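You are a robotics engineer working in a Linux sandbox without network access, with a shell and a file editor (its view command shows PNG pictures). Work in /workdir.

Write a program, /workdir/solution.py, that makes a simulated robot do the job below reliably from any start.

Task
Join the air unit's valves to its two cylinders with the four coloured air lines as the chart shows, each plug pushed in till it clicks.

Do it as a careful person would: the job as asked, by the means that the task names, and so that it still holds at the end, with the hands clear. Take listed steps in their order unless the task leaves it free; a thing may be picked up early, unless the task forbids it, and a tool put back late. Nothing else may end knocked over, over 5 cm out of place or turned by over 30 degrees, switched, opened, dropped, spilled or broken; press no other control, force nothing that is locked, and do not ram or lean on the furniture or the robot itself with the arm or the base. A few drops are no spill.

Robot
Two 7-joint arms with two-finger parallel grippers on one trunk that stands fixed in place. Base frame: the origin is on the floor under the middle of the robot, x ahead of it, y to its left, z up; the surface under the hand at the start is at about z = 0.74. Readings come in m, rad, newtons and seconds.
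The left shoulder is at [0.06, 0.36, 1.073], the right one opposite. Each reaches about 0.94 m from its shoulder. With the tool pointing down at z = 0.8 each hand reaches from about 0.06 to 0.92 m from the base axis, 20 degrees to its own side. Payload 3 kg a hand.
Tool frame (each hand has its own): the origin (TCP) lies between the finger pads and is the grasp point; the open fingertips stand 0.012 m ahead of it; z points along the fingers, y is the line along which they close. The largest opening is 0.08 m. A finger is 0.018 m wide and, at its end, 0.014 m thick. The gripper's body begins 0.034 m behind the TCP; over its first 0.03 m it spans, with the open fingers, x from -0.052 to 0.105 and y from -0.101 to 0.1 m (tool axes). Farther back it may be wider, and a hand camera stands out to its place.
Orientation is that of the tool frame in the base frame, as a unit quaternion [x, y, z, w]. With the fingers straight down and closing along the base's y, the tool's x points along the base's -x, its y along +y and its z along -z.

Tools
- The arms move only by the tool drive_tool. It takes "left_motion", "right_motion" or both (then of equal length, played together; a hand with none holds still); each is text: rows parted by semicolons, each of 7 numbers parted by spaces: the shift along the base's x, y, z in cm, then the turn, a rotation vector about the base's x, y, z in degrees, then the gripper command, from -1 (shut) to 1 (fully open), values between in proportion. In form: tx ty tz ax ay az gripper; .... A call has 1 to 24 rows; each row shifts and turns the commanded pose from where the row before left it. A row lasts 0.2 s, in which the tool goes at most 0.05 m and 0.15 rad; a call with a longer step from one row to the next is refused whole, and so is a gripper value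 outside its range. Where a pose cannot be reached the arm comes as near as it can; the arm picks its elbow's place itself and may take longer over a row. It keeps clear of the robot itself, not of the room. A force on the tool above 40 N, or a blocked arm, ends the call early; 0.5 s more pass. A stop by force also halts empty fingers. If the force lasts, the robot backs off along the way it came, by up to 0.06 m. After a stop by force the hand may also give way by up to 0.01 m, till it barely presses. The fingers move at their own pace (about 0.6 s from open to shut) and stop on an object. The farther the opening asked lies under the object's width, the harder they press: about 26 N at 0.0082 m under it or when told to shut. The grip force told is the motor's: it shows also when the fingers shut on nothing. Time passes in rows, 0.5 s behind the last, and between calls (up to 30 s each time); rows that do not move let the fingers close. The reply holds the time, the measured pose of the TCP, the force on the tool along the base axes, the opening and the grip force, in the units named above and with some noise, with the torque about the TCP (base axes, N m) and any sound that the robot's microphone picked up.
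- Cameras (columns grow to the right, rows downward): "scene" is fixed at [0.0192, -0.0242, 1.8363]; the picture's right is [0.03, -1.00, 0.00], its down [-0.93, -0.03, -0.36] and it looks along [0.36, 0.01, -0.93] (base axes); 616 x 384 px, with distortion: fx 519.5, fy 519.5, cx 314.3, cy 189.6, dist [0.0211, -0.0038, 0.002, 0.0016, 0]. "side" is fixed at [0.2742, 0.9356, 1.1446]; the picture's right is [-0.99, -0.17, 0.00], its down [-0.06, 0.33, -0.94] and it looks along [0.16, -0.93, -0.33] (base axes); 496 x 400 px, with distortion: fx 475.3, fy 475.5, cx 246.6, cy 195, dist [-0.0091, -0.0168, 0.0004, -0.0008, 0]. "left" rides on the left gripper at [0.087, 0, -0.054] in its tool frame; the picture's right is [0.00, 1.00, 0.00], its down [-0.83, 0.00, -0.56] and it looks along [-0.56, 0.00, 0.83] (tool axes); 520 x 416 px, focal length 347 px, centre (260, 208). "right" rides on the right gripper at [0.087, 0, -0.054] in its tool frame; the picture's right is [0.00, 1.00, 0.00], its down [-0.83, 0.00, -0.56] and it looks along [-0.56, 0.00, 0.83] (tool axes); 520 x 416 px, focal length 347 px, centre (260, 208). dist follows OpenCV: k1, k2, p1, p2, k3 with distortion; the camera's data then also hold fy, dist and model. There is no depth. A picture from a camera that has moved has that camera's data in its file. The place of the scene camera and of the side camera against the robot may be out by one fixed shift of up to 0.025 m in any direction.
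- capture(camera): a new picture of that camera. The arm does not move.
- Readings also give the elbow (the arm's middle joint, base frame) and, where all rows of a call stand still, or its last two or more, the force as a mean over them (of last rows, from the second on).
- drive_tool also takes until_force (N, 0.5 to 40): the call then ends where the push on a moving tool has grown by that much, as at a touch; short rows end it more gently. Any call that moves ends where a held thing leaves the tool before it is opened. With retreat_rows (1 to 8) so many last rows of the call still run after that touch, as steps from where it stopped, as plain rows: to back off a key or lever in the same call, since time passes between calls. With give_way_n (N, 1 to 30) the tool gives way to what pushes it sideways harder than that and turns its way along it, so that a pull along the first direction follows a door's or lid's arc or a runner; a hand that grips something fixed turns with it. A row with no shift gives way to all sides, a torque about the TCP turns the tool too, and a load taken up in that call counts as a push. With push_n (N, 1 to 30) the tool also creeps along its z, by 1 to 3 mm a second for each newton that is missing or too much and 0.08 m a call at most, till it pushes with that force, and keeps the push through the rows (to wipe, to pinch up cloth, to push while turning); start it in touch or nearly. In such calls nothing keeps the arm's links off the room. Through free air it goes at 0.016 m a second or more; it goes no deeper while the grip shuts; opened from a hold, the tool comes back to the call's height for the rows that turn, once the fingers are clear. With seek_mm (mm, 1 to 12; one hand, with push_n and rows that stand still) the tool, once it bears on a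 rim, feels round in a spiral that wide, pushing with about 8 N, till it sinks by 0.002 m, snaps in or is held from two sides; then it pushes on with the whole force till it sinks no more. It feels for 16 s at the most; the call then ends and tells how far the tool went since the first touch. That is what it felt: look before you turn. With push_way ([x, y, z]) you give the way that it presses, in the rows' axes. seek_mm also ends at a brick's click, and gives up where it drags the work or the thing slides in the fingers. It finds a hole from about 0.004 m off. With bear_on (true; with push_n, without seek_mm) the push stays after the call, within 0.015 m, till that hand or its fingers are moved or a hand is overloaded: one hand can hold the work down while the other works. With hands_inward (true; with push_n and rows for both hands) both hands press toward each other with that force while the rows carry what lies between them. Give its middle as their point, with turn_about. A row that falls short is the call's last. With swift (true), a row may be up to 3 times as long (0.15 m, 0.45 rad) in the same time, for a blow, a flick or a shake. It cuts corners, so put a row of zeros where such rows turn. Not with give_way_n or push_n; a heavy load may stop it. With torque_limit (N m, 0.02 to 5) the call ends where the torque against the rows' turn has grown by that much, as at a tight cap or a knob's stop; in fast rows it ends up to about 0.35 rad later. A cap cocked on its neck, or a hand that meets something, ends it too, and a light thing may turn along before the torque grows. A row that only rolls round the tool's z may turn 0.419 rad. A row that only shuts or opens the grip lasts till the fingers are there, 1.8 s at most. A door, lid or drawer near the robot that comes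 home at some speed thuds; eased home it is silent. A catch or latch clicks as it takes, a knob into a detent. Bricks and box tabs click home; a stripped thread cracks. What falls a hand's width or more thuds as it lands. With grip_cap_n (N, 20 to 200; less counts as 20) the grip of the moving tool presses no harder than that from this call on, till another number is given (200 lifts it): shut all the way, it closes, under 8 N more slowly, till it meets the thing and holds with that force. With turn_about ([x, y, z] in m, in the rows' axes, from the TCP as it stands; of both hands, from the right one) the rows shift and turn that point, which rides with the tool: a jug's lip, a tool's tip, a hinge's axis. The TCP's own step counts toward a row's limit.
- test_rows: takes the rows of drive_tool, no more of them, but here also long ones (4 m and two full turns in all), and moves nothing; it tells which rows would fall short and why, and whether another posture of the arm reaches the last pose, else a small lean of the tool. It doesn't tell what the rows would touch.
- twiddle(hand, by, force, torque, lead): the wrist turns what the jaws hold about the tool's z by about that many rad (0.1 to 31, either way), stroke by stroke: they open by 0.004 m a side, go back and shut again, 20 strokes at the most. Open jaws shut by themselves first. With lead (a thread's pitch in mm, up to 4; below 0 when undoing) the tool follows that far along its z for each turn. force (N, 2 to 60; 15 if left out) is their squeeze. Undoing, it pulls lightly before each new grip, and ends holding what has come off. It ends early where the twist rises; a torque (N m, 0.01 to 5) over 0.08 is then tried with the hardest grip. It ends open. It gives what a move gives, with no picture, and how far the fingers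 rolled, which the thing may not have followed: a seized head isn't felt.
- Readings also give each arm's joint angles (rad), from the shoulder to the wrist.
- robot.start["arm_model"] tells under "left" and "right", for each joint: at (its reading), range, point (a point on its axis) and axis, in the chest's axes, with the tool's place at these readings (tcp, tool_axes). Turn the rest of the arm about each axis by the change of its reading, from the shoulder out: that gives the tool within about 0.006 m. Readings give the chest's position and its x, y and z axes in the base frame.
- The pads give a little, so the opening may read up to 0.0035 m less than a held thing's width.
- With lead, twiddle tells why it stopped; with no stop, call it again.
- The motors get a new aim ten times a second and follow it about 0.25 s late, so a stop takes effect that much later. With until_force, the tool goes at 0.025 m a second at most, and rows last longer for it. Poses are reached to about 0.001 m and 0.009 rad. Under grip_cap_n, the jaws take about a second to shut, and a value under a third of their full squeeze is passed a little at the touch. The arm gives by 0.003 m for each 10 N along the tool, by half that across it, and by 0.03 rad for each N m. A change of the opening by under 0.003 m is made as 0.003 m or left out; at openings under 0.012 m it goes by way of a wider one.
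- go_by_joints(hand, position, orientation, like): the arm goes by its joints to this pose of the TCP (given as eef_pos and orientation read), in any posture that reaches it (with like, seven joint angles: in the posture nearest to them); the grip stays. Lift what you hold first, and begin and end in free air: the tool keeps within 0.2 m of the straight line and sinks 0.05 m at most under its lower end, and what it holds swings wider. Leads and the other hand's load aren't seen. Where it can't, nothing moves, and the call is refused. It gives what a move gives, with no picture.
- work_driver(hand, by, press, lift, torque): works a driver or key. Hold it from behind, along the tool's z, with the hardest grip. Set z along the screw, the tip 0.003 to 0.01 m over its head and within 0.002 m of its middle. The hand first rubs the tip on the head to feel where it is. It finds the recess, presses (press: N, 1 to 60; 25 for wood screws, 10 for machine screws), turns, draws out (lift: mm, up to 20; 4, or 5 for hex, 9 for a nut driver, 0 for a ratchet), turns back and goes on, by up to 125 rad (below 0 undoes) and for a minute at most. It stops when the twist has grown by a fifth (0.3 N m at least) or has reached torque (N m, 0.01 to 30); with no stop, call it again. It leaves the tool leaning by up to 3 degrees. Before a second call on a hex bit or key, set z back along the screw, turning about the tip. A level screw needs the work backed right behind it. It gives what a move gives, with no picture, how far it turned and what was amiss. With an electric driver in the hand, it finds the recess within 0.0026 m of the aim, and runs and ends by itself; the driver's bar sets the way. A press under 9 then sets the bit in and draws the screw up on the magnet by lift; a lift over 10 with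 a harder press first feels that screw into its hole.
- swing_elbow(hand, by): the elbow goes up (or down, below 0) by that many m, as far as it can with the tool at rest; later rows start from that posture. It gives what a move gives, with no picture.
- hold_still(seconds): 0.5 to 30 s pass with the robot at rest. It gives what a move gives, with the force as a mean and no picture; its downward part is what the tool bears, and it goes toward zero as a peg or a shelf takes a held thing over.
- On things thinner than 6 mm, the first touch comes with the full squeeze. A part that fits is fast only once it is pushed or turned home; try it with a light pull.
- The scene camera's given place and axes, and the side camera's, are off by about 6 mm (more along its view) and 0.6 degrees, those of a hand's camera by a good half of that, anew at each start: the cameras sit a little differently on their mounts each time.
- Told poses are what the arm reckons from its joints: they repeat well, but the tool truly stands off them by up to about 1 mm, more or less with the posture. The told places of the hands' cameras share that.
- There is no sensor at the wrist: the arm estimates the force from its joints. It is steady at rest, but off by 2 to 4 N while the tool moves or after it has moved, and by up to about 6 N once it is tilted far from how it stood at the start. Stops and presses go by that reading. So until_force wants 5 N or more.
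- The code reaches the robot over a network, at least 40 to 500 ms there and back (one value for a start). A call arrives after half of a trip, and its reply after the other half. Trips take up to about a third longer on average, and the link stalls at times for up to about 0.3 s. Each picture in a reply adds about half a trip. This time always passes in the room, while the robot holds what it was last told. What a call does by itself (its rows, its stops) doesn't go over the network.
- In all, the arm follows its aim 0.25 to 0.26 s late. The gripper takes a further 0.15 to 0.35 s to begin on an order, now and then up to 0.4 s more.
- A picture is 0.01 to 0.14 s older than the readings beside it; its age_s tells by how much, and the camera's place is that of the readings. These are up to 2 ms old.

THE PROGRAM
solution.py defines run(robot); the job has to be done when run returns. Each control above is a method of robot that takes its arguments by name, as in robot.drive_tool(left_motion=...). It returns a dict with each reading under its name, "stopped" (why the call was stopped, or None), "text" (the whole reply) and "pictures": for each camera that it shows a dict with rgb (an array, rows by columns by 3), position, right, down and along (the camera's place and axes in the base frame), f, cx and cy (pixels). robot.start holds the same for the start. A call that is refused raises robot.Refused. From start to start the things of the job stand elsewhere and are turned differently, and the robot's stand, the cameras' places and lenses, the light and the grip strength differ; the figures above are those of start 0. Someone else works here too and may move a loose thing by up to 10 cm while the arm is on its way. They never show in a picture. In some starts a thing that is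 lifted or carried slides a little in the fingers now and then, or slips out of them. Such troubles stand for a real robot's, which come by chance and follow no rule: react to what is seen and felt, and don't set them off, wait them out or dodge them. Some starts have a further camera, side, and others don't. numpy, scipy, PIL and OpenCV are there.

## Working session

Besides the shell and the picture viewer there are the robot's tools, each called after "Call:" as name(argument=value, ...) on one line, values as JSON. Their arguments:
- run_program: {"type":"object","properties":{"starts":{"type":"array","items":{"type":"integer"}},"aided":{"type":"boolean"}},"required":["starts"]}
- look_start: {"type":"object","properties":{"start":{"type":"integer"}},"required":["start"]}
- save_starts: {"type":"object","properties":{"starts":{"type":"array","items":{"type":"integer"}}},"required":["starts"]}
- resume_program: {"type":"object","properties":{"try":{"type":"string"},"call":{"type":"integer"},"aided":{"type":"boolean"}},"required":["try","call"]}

Start 0 reads:
time: 0.0
left_eef_pos: [0.5939, 0.2557, 1.0597]
left_orientation: [0.001, 1.0, 0.0, 0.0]
left_contact_force: [0.0, 0.0, 0.0]
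left_wrist_torque: [0.0, 0.0, 0.0]
left_opening: 0.08
left_finger_force: 0.0
left_joint angles: [0.138, 0.0, 0.054, 2.1, 0.0, 1.042, 0.192]
left_elbow: [0.1411, 0.3438, 1.389]
right_eef_pos: [0.5817, -0.2609, 1.0429]
right_orientation: [0.001, 1.0, -0.001, -0.002]
right_contact_force: [0.0, 0.0, 0.0]
right_wrist_torque: [0.0, 0.0, 0.0]
right_opening: 0.08
right_finger_force: 0.0
right_joint angles: [0.103, -0.017, 0.084, 2.166, 0.0, 0.997, 0.188]
right_elbow: [0.135, -0.3449, 1.3899]
chest position: [-0.0001, -0.0, 1.0732]
chest axes: [[1.0, -0.0004, 0.0], [0.0004, 1.0, 0.0], [0.0, 0.0, 1.0]]
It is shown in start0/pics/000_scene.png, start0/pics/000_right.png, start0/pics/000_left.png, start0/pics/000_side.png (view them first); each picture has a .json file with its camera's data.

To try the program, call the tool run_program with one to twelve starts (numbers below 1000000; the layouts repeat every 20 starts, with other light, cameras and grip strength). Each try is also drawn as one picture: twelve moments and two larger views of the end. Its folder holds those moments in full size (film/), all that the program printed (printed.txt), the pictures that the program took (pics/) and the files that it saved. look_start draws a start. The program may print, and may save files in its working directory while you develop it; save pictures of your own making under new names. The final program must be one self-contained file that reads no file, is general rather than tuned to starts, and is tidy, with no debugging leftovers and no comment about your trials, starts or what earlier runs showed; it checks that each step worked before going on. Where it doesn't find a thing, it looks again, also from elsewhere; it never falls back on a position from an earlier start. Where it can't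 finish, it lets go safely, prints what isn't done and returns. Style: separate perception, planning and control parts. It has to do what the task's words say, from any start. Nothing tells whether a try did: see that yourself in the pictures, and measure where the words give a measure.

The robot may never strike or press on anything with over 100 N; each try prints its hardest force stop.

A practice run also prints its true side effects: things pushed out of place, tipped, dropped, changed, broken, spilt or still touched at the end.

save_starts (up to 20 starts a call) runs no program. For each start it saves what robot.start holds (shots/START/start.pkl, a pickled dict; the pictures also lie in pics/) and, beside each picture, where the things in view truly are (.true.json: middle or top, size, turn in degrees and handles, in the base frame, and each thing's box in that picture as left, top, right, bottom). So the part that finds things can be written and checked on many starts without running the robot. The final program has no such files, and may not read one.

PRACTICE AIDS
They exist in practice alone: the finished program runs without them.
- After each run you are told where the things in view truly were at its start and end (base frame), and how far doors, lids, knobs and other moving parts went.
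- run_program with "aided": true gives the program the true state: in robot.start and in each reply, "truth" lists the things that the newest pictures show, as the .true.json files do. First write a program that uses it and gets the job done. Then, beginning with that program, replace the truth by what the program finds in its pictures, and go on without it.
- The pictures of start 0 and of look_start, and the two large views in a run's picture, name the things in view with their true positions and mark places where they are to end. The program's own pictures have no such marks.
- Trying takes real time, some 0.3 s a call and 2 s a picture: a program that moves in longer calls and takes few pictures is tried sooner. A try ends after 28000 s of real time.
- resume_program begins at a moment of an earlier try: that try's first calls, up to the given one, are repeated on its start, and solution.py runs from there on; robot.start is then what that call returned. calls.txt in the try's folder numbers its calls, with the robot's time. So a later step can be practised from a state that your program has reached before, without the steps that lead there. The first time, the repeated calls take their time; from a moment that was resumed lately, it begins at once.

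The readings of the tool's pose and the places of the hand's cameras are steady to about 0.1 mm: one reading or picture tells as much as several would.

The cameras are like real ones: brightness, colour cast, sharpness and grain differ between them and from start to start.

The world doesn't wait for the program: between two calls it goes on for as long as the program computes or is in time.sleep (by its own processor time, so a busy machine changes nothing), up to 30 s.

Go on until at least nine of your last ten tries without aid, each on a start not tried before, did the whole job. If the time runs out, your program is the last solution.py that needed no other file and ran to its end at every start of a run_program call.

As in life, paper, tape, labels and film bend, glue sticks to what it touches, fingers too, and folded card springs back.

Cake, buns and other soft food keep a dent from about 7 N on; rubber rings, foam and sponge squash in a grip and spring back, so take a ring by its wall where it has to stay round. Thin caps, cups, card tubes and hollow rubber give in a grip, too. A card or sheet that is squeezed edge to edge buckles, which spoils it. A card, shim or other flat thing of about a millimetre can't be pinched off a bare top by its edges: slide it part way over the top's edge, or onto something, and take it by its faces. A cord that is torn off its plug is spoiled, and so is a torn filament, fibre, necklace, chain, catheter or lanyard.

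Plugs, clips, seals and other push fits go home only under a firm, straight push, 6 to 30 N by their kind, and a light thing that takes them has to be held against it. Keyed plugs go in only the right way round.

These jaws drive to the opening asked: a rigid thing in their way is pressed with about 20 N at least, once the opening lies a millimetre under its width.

```bash
cd /workdir; ls -laR . | head -50; cat start0/pics/*.json; nproc; free -g; python3 -c "import numpy, scipy, cv2, PIL; print(numpy.__version__, scipy.__version__, cv2.__version__, PIL.__version__)"; python3 --version; pip list 2>/dev/null
```

```text
.:
total 16
drwxr-xr-x  4 agent agent 4096 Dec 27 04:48 .
drwxr-xr-x 22 root  root  4096 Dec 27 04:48 ..
drwxr-xr-x  2 agent agent 4096 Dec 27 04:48 pics
drwxr-xr-x  3 agent agent 4096 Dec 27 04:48 start0

./pics:
total 8
drwxr-xr-x 2 agent agent 4096 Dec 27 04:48 .
drwxr-xr-x 4 agent agent 4096 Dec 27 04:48 ..

./start0:
total 12
drwxr-xr-x 3 agent agent 4096 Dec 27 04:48 .
drwxr-xr-x 4 agent agent 4096 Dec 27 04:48 ..
drwxr-xr-x 2 agent agent 4096 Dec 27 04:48 pics

./start0/pics:
total 1172
drwxr-xr-x 2 agent agent   4096 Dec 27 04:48 .
drwxr-xr-x 3 agent agent   4096 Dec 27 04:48 ..
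-rw-r--r-- 1 agent agent    192 Jan  1  1970 000_left.json
-rw-r--r-- 1 agent agent 240700 Jan  1  1970 000_left.png
-rw-r--r-- 1 agent agent    198 Jan  1  1970 000_right.json
-rw-r--r-- 1 agent agent 298346 Jan  1  1970 000_right.png
-rw-r--r-- 1 agent agent    276 Jan  1  1970 000_scene.json
-rw-r--r-- 1 agent agent 317385 Jan  1  1970 000_scene.png
-rw-r--r-- 1 agent agent    277 Jan  1  1970 000_side.json
-rw-r--r-- 1 agent agent 312805 Jan  1  1970 000_side.png
{"position": [0.5067, 0.2558, 1.1124], "right": [0.0, 1.0, 0.0002], "down": [0.8268, -0.0002, 0.5625], "along": [0.5625, 0.0002, -0.8268], "f": 346.8, "cx": 260.0, "cy": 208.0, "age_s": 0.036}{"position": [0.4945, -0.2611, 1.0956], "right": [0.0012, 1.0, -0.0016], "down": [0.8282, -0.0001, 0.5604], "along": [0.5604, -0.0019, -0.8282], "f": 346.8, "cx": 260.0, "cy": 208.0, "age_s": 0.034}{"position": [0.0192, -0.0242, 1.8363], "right": [0.0327, -0.9995, 0.0], "down": [-0.9319, -0.0304, -0.3614], "along": [0.3612, 0.0118, -0.9324], "f": 519.5, "cx": 314.3, "cy": 189.6, "fy": 519.5, "dist": [0.0211, -0.0038, 0.002, 0.0016, 0], "model": "radial", "age_s": 0.019}{"position": [0.2742, 0.9356, 1.1446], "right": [-0.986, -0.1665, 0.0], "down": [-0.0556, 0.3292, -0.9426], "along": [0.157, -0.9295, -0.3338], "f": 475.3, "cx": 246.6, "cy": 195.0, "fy": 475.5, "dist": [-0.0091, -0.0168, 0.0004, -0.0008, 0], "model": "radial", "age_s": 0.051}2
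               total        used        free      shared  buff/cache   available
Mem:               3           0           3           0           0           3
Swap:              0           0           0
2.3.5 1.16.1 4.12.0 12.3.0
Python 3.13.15
```

View /workdir/start0/pics/000_scene.png

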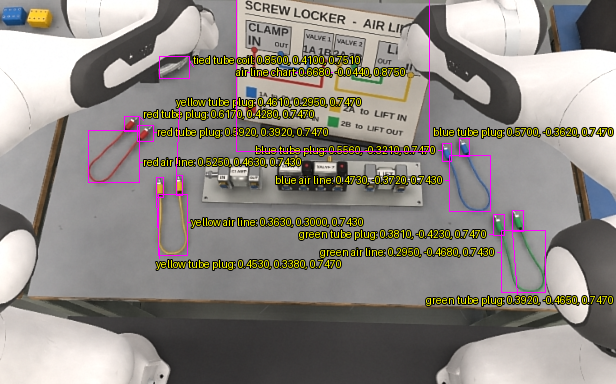

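View /workdir/start0/pics/000_right.png

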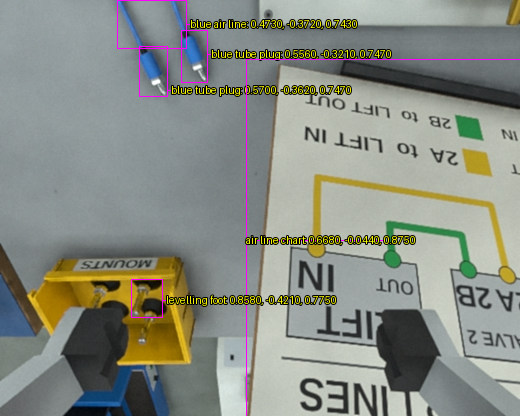

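View /workdir/start0/pics/000_left.png

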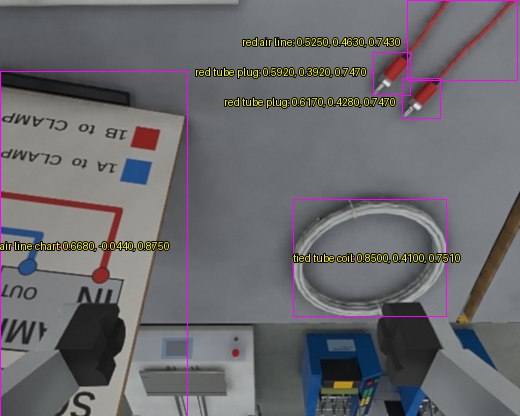

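View /workdir/start0/pics/000_side.png

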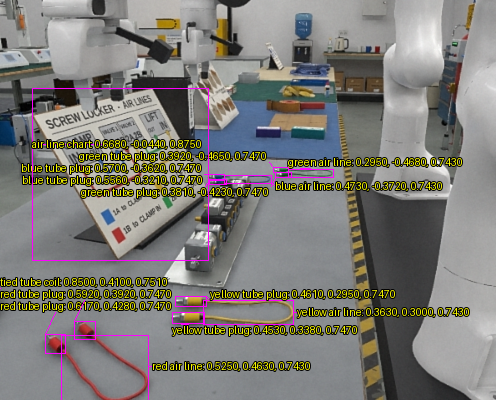

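Call:
save_starts(starts=[0,1,2,3,4,5,6,7,8,9,10,11,12,13,14,15,16,17,18,19])

```text
shots/0: start.pkl, pics/000_scene.true.json, pics/000_right.true.json, pics/000_left.true.json, pics/000_side.true.json
shots/1: start.pkl, pics/000_scene.true.json, pics/000_right.true.json, pics/000_left.true.json, pics/000_side.true.json
shots/2: start.pkl, pics/000_scene.true.json, pics/000_right.true.json, pics/000_left.true.json, pics/000_side.true.json
shots/3: start.pkl, pics/000_scene.true.json, pics/000_right.true.json, pics/000_left.true.json, pics/000_side.true.json
shots/4: start.pkl, pics/000_scene.true.json, pics/000_right.true.json, pics/000_left.true.json, pics/000_side.true.json
shots/5: start.pkl, pics/000_scene.true.json, pics/000_right.true.json, pics/000_left.true.json, pics/000_side.true.json
shots/6: start.pkl, pics/000_scene.true.json, pics/000_right.true.json, pics/000_left.true.json, pics/000_side.true.json
shots/7: start.pkl, pics/000_scene.true.json, pics/000_right.true.json, pics/000_left.true.json, pics/000_side.true.json
shots/8: start.pkl, pics/000_scene.true.json, pics/000_right.true.json, pics/000_left.true.json, pics/000_side.true.json
shots/9: start.pkl, pics/000_scene.true.json, pics/000_right.true.json, pics/000_left.true.json, pics/000_side.true.json
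shots/10: start.pkl, pics/000_scene.true.json, pics/000_right.true.json, pics/000_left.true.json, pics/000_side.true.json
shots/11: start.pkl, pics/000_scene.true.json, pics/000_right.true.json, pics/000_left.true.json, pics/000_side.true.json
shots/12: start.pkl, pics/000_scene.true.json, pics/000_right.true.json, pics/000_left.true.json, pics/000_side.true.json
shots/13: start.pkl, pics/000_scene.true.json, pics/000_right.true.json, pics/000_left.true.json, pics/000_side.true.json
shots/14: start.pkl, pics/000_scene.true.json, pics/000_right.true.json, pics/000_left.true.json, pics/000_side.true.json
shots/15: start.pkl, pics/000_scene.true.json, pics/000_right.true.json, pics/000_left.true.json, pics/000_side.true.json
shots/16: start.pkl, pics/000_scene.true.json, pics/000_right.true.json, pics/000_left.true.json, pics/000_side.true.json
shots/17: start.pkl, pics/000_scene.true.json, pics/000_right.true.json, pics/000_left.true.json, pics/000_side.true.json
shots/18: start.pkl, pics/000_scene.true.json, pics/000_right.true.json, pics/000_left.true.json, pics/000_side.true.json
shots/19: start.pkl, pics/000_scene.true.json, pics/000_right.true.json, pics/000_left.true.json, pics/000_side.true.json
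```

```bash
cd /workdir; ls -la shots/0 shots/0/pics; cat shots/0/pics/000_scene.true.json; echo; cat shots/0/pics/000_right.true.json; python3 -c "
import pickle
d=pickle.load(open('shots/0/start.pkl','rb'))
for k,v in d.items():
    if k=='pictures':
        for c,p in v.items(): print(c,{a:(b if a!='rgb' else b.shape) for a,b in p.items()})
    else: print(k,repr(v))
"
```

```text
shots/0:
total 2560
drwxr-xr-x  3 agent agent    4096 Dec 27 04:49 .
drwxr-xr-x 22 agent agent    4096 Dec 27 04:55 ..
drwxr-xr-x  2 agent agent    4096 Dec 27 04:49 pics
-rw-r--r--  1 agent agent 2608053 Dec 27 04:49 start.pkl

shots/0/pics:
total 1164
drwxr-xr-x 2 agent agent   4096 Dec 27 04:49 .
drwxr-xr-x 3 agent agent   4096 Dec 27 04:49 ..
-rw-r--r-- 1 agent agent    192 Jan  1  1970 000_left.json
-rw-r--r-- 1 agent agent 241714 Jan  1  1970 000_left.png
-rw-r--r-- 1 agent agent   2517 Jan  1  1970 000_left.true.json
-rw-r--r-- 1 agent agent    198 Jan  1  1970 000_right.json
-rw-r--r-- 1 agent agent 301094 Jan  1  1970 000_right.png
-rw-r--r-- 1 agent agent   2518 Jan  1  1970 000_right.true.json
-rw-r--r-- 1 agent agent    276 Jan  1  1970 000_scene.json
-rw-r--r-- 1 agent agent 298741 Jan  1  1970 000_scene.png
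-rw-r--r-- 1 agent agent   2783 Jan  1  1970 000_scene.true.json
-rw-r--r-- 1 agent agent    277 Jan  1  1970 000_side.json
-rw-r--r-- 1 agent agent 300630 Jan  1  1970 000_side.png
-rw-r--r-- 1 agent agent   2779 Jan  1  1970 000_side.true.json
{"time_s": 0.0, "things": [{"name": "blue air line", "centre": [0.473, -0.372, 0.743], "corners": [[0.43, -0.409, 0.742], [0.55, -0.369, 0.747], [0.536, -0.328, 0.747], [0.419, -0.365, 0.742]], "top_z": 0.747, "box": [449, 155, 490, 211]}, {"name": "blue tube plug", "centre": [0.556, -0.321, 0.747], "size": [0.016, 0.014, 0.047], "yaw": -71.0, "tilt": 90, "foot_top_z": [0.74, 0.754], "box": [442, 143, 451, 161]}, {"name": "blue tube plug", "centre": [0.57, -0.362, 0.747], "size": [0.016, 0.014, 0.047], "yaw": -71.0, "tilt": 90, "foot_top_z": [0.74, 0.754], "box": [459, 138, 469, 156]}, {"name": "red air line", "centre": [0.525, 0.463, 0.743], "corners": [[0.574, 0.404, 0.747], [0.599, 0.44, 0.747], [0.494, 0.511, 0.742], [0.466, 0.48, 0.742]], "top_z": 0.747, "box": [88, 130, 139, 182]}, {"name": "red tube plug", "centre": [0.617, 0.428, 0.747], "size": [0.016, 0.014, 0.047], "yaw": -124.0, "tilt": 90, "foot_top_z": [0.74, 0.754], "box": [124, 116, 139, 131]}, {"name": "red tube plug", "centre": [0.592, 0.392, 0.747], "size": [0.016, 0.014, 0.047], "yaw": -124.0, "tilt": 90, "foot_top_z": [0.74, 0.754], "box": [137, 125, 153, 141]}, {"name": "yellow air line", "centre": [0.363, 0.3, 0.743], "corners": [[0.314, 0.269, 0.742], [0.44, 0.291, 0.747], [0.432, 0.335, 0.747], [0.304, 0.309, 0.742]], "top_z": 0.747, "box": [158, 194, 187, 255]}, {"name": "yellow tube plug", "centre": [0.453, 0.338, 0.747], "size": [0.016, 0.014, 0.047], "yaw": -80.0, "tilt": 90, "foot_top_z": [0.74, 0.754], "box": [156, 177, 163, 197]}, {"name": "yellow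 tube plug", "centre": [0.461, 0.295, 0.747], "size": [0.016, 0.014, 0.047], "yaw": -80.0, "tilt": 90, "foot_top_z": [0.74, 0.754], "box": [176, 175, 182, 195]}, {"name": "green air line", "centre": [0.295, -0.468, 0.743], "corners": [[0.248, -0.502, 0.742], [0.371, -0.471, 0.747], [0.36, -0.428, 0.747], [0.243, -0.453, 0.742]], "top_z": 0.747, "box": [501, 230, 545, 292]}, {"name": "green tube plug", "centre": [0.381, -0.423, 0.747], "size": [0.016, 0.014, 0.047], "yaw": -75.0, "tilt": 90, "foot_top_z": [0.74, 0.754], "box": [493, 214, 504, 235]}, {"name": "green tube plug", "centre": [0.392, -0.465, 0.747], "size": [0.016, 0.014, 0.047], "yaw": -75.0, "tilt": 90, "foot_top_z": [0.74, 0.754], "box": [512, 210, 523, 231]}, {"name": "air line chart", "centre": [0.668, -0.044, 0.875], "size": [0.424, 0.169, 0.269], "yaw": -100.0, "tilt": 0, "foot_top_z": [0.74, 1.009], "box": [236, -7, 429, 151]}, {"name": "levelling foot", "centre": [0.858, -0.421, 0.775], "size": [0.044, 0.044, 0.062], "yaw": -87.0, "tilt": 0, "foot_top_z": [0.744, 0.806]}, {"name": "tied tube coil", "centre": [0.85, 0.41, 0.751], "size": [0.212, 0.212, 0.022], "yaw": -160.0, "tilt": 0, "foot_top_z": [0.74, 0.762], "box": [159, 56, 189, 78]}]}
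{"time_s": 0.0, "things": [{"name": "blue air line", "centre": [0.473, -0.372, 0.743], "corners": [[0.43, -0.409, 0.742], [0.55, -0.369, 0.747], [0.536, -0.328, 0.747], [0.419, -0.365, 0.742]], "top_z": 0.747, "box": [117, 0, 186, 48]}, {"name": "blue tube plug", "centre": [0.556, -0.321, 0.747], "size": [0.016, 0.014, 0.047], "yaw": -71.0, "tilt": 90, "foot_top_z": [0.74, 0.754], "box": [181, 30, 207, 82]}, {"name": "blue tube plug", "centre": [0.57, -0.362, 0.747], "size": [0.016, 0.014, 0.047], "yaw": -71.0, "tilt": 90, "foot_top_z": [0.74, 0.754], "box": [139, 46, 167, 96]}, {"name": "red air line", "centre": [0.525, 0.463, 0.743], "corners": [[0.574, 0.404, 0.747], [0.599, 0.44, 0.747], [0.494, 0.511, 0.742], [0.466, 0.48, 0.742]], "top_z": 0.747}, {"name": "red tube plug", "centre": [0.617, 0.428, 0.747], "size": [0.016, 0.014, 0.047], "yaw": -124.0, "tilt": 90, "foot_top_z": [0.74, 0.754]}, {"name": "red tube plug", "centre": [0.592, 0.392, 0.747], "size": [0.016, 0.014, 0.047], "yaw": -124.0, "tilt": 90, "foot_top_z": [0.74, 0.754]}, {"name": "yellow air line", "centre": [0.363, 0.3, 0.743], "corners": [[0.314, 0.269, 0.742], [0.44, 0.291, 0.747], [0.432, 0.335, 0.747], [0.304, 0.309, 0.742]], "top_z": 0.747}, {"name": "yellow tube plug", "centre": [0.453, 0.338, 0.747], "size": [0.016, 0.014, 0.047], "yaw": -80.0, "tilt": 90, "foot_top_z": [0.74, 0.754]}, {"name": "yellow tube plug", "centre": [0.461, 0.295, 0.747], "size": [0.016, 0.014, 0.047], "yaw": -80.0, "tilt": 90, "foot_top_z": [0.74, 0.754]}, {"name": "green air line", "centre": [0.295, -0.468, 0.743], "corners": [[0.248, -0.502, 0.742], [0.371, -0.471, 0.747], [0.36, -0.428, 0.747], [0.243, -0.453, 0.742]], "top_z": 0.747}, {"name": "green tube plug", "centre": [0.381, -0.423, 0.747], "size": [0.016, 0.014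, 0.047], "yaw": -75.0, "tilt": 90, "foot_top_z": [0.74, 0.754]}, {"name": "green tube plug", "centre": [0.392, -0.465, 0.747], "size": [0.016, 0.014, 0.047], "yaw": -75.0, "tilt": 90, "foot_top_z": [0.74, 0.754]}, {"name": "air line chart", "centre": [0.668, -0.044, 0.875], "size": [0.424, 0.169, 0.269], "yaw": -100.0, "tilt": 0, "foot_top_z": [0.74, 1.009], "box": [246, 59, 520, 416]}, {"name": "levelling foot", "centre": [0.858, -0.421, 0.775], "size": [0.044, 0.044, 0.062], "yaw": -87.0, "tilt": 0, "foot_top_z": [0.744, 0.806], "box": [131, 279, 162, 317]}, {"name": "tied tube coil", "centre": [0.85, 0.41, 0.751], "size": [0.212, 0.212, 0.022], "yaw": -160.0, "tilt": 0, "foot_top_z": [0.74, 0.762]}]}stopped None
text 'time: 0.0\nleft_eef_pos: [0.5939, 0.2557, 1.0597]\nleft_orientation: [0.001, 1.0, 0.0, 0.0]\nleft_contact_force: [0.0, 0.0, 0.0]\nleft_wrist_torque: [0.0, 0.0, 0.0]\nleft_opening: 0.08\nleft_finger_force: 0.0\nleft_joint angles: [0.138, 0.0, 0.054, 2.1, 0.0, 1.042, 0.192]\nleft_elbow: [0.1411, 0.3438, 1.389]\nright_eef_pos: [0.5817, -0.2609, 1.0429]\nright_orientation: [0.001, 1.0, -0.001, -0.002]\nright_contact_force: [0.0, 0.0, 0.0]\nright_wrist_torque: [0.0, 0.0, 0.0]\nright_opening: 0.08\nright_finger_force: 0.0\nright_joint angles: [0.103, -0.017, 0.084, 2.166, 0.0, 0.997, 0.188]\nright_elbow: [0.135, -0.3449, 1.3899]\nchest position: [-0.0001, -0.0, 1.0732]\nchest axes: [[1.0, -0.0004, 0.0], [0.0004, 1.0, 0.0], [0.0, 0.0, 1.0]]'
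time 0.0
left_eef_pos [0.5939, 0.2557, 1.0597]
left_orientation [0.001, 1.0, 0.0, 0.0]
left_contact_force [0.0, 0.0, 0.0]
left_wrist_torque [0.0, 0.0, 0.0]
left_opening 0.08
left_finger_force 0.0
left_joint angles [0.138, 0.0, 0.054, 2.1, 0.0, 1.042, 0.192]
left_elbow [0.1411, 0.3438, 1.389]
right_eef_pos [0.5817, -0.2609, 1.0429]
right_orientation [0.001, 1.0, -0.001, -0.002]
right_contact_force [0.0, 0.0, 0.0]
right_wrist_torque [0.0, 0.0, 0.0]
right_opening 0.08
right_finger_force 0.0
right_joint angles [0.103, -0.017, 0.084, 2.166, 0.0, 0.997, 0.188]
right_elbow [0.135, -0.3449, 1.3899]
chest position [-0.0001, -0.0, 1.0732]
chest axes [[1.0, -0.0004, 0.0], [0.0004, 1.0, 0.0], [0.0, 0.0, 1.0]]
scene {'position': array([ 0.0192, -0.0242,  1.8363]), 'right': array([ 0.0327, -0.9995,  0.    ]), 'down': array([-0.9319, -0.0304, -0.3614]), 'along': array([ 0.3612,  0.0118, -0.9324]), 'f': 519.5, 'cx': 314.3, 'cy': 189.6, 'fy': 519.5, 'dist': array([ 0.0211, -0.0038,  0.002 ,  0.0016,  0.    ]), 'model': 'radial', 'age_s': 0.019, 'rgb': (384, 616, 3)}
right {'position': array([ 0.4945, -0.2611,  1.0956]), 'right': array([ 0.0012,  1.    , -0.0016]), 'down': array([ 8.282e-01, -1.000e-04,  5.604e-01]), 'along': array([ 0.5604, -0.0019, -0.8282]), 'f': 346.8, 'cx': 260.0, 'cy': 208.0, 'age_s': 0.034, 'rgb': (416, 520, 3)}
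left {'position': array([0.5067, 0.2558, 1.1124]), 'right': array([0.e+00, 1.e+00, 2.e-04]), 'down': array([ 8.268e-01, -2.000e-04,  5.625e-01]), 'along': array([ 5.625e-01,  2.000e-04, -8.268e-01]), 'f': 346.8, 'cx': 260.0, 'cy': 208.0, 'age_s': 0.036, 'rgb': (416, 520, 3)}
side {'position': array([0.2742, 0.9356, 1.1446]), 'right': array([-0.986 , -0.1665,  0.    ]), 'down': array([-0.0556,  0.3292, -0.9426]), 'along': array([ 0.157 , -0.9295, -0.3338]), 'f': 475.3, 'cx': 246.6, 'cy': 195.0, 'fy': 475.5, 'dist': array([-0.0091, -0.0168,  0.0004, -0.0008,  0.    ]), 'model': 'radial', 'age_s': 0.051, 'rgb': (400, 496, 3)}
arm_model {'left': {'at': [0.13823, 0.00035, 0.05463, 2.09928, -0.00052, 1.04249, 0.19216], 'range': [[-2.86234, 2.86234], [-1.72788, 1.72788], [-2.86234, 2.86234], [0.10472, 3.03687], [-2.86234, 2.86234], [-0.57596, 3.12414], [-3.64774, 2.07694]], 'point': [[0.06, 0.36, 0.0], [0.06, 0.36, 0.0], [0.0601, 0.36, 0.316], [0.1411, 0.3442, 0.316], [0.5073, 0.2726, 0.1935], [0.5073, 0.2726, 0.1935], [0.5936, 0.2558, 0.0864]], 'axis': [[0.0, 0.0, -1.0], [0.1378, 0.9905, 0.0], [-0.0003, 0.0, -1.0], [0.1917, 0.9815, 0.0], [-0.8474, 0.1655, 0.5045], [0.192, 0.9814, 0.0004], [0.0005, -0.0005, 1.0]], 'slides': [False, False, False, False, False, False, False], 'tcp': [0.5936, 0.2558, -0.0136], 'tool_axes': [[-1.0, 0.0009, 0.0005], [0.0009, 1.0, 0.0005], [-0.0005, 0.0005, -1.0]]}, 'right': {'at': [0.1035, -0.0178, 0.0843, 2.16578, 0.00087, 0.99658, 0.18937], 'range': [[-2.86234, 2.86234], [-1.72788, 1.72788], [-2.86234, 2.86234], [0.10472, 3.03687], [-2.86234, 2.86234], [-0.57596, 3.12414], [-3.64774, 2.07694]], 'point': [[0.06, -0.36, 0.0], [0.06, -0.36, 0.0], [0.0544, -0.3606, 0.316], [0.1355, -0.3452, 0.3174], [0.4959, -0.2769, 0.177], [0.4959, -0.2769, 0.177],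 [0.582, -0.2607, 0.0697]], 'axis': [[0.0, 0.0, 1.0], [-0.1032, 0.9947, 0.0], [-0.0176, -0.0018, 0.9998], [-0.1866, 0.9824, -0.0015], [0.8234, 0.1556, -0.5458], [-0.1862, 0.9825, -0.0008], [-0.0029, -0.0014, -1.0]], 'slides': [False, False, False, False, False, False, False], 'tcp': [0.5817, -0.2609, -0.0303], 'tool_axes': [[-1.0, 0.0021, 0.0029], [0.0021, 1.0, -0.0014], [-0.0029, -0.0014, -1.0]]}}
```

```bash
cd /workdir; mkdir -p v; cat > mont.py <<'E'
import cv2, numpy as np, sys
def mont(files, cols, out, scale=1.0, labels=None):
    ims=[cv2.imread(f) if isinstance(f,str) else f for f in files]
    ims=[i for i in ims if i is not None]
    h=max(i.shape[0] for i in ims); w=max(i.shape[1] for i in ims)
    rows=(len(ims)+cols-1)//cols
    M=np.zeros((rows*h,cols*w,3),np.uint8)
    for k,i in enumerate(ims):
        r,c=divmod(k,cols); M[r*h:r*h+i.shape[0],c*w:c*w+i.shape[1]]=i
        if labels: cv2.putText(M,str(labels[k]),(c*w+4,r*h+18),0,0.6,(0,255,255),2)
    if scale!=1: M=cv2.resize(M,None,fx=scale,fy=scale,interpolation=cv2.INTER_CUBIC if scale>1 else cv2.INTER_AREA)
    cv2.imwrite(out,M)
E
python3 -c "
from mont import *
mont([f'shots/{i}/pics/000_scene.png' for i in range(0,9)],3,'v/a.png',1,list(range(9)))
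mont([f'shots/{i}/pics/000_scene.png' for i in range(9,20)],3,'v/b.png',1,list(range(9,20)))
im=cv2.imread('shots/0/pics/000_scene.png')
cv2.imwrite('v/c.png',cv2.resize(im[0:230,180:450],None,fx=5,fy=5,interpolation=cv2.INTER_CUBIC))
"
```

```text
(no output)
```

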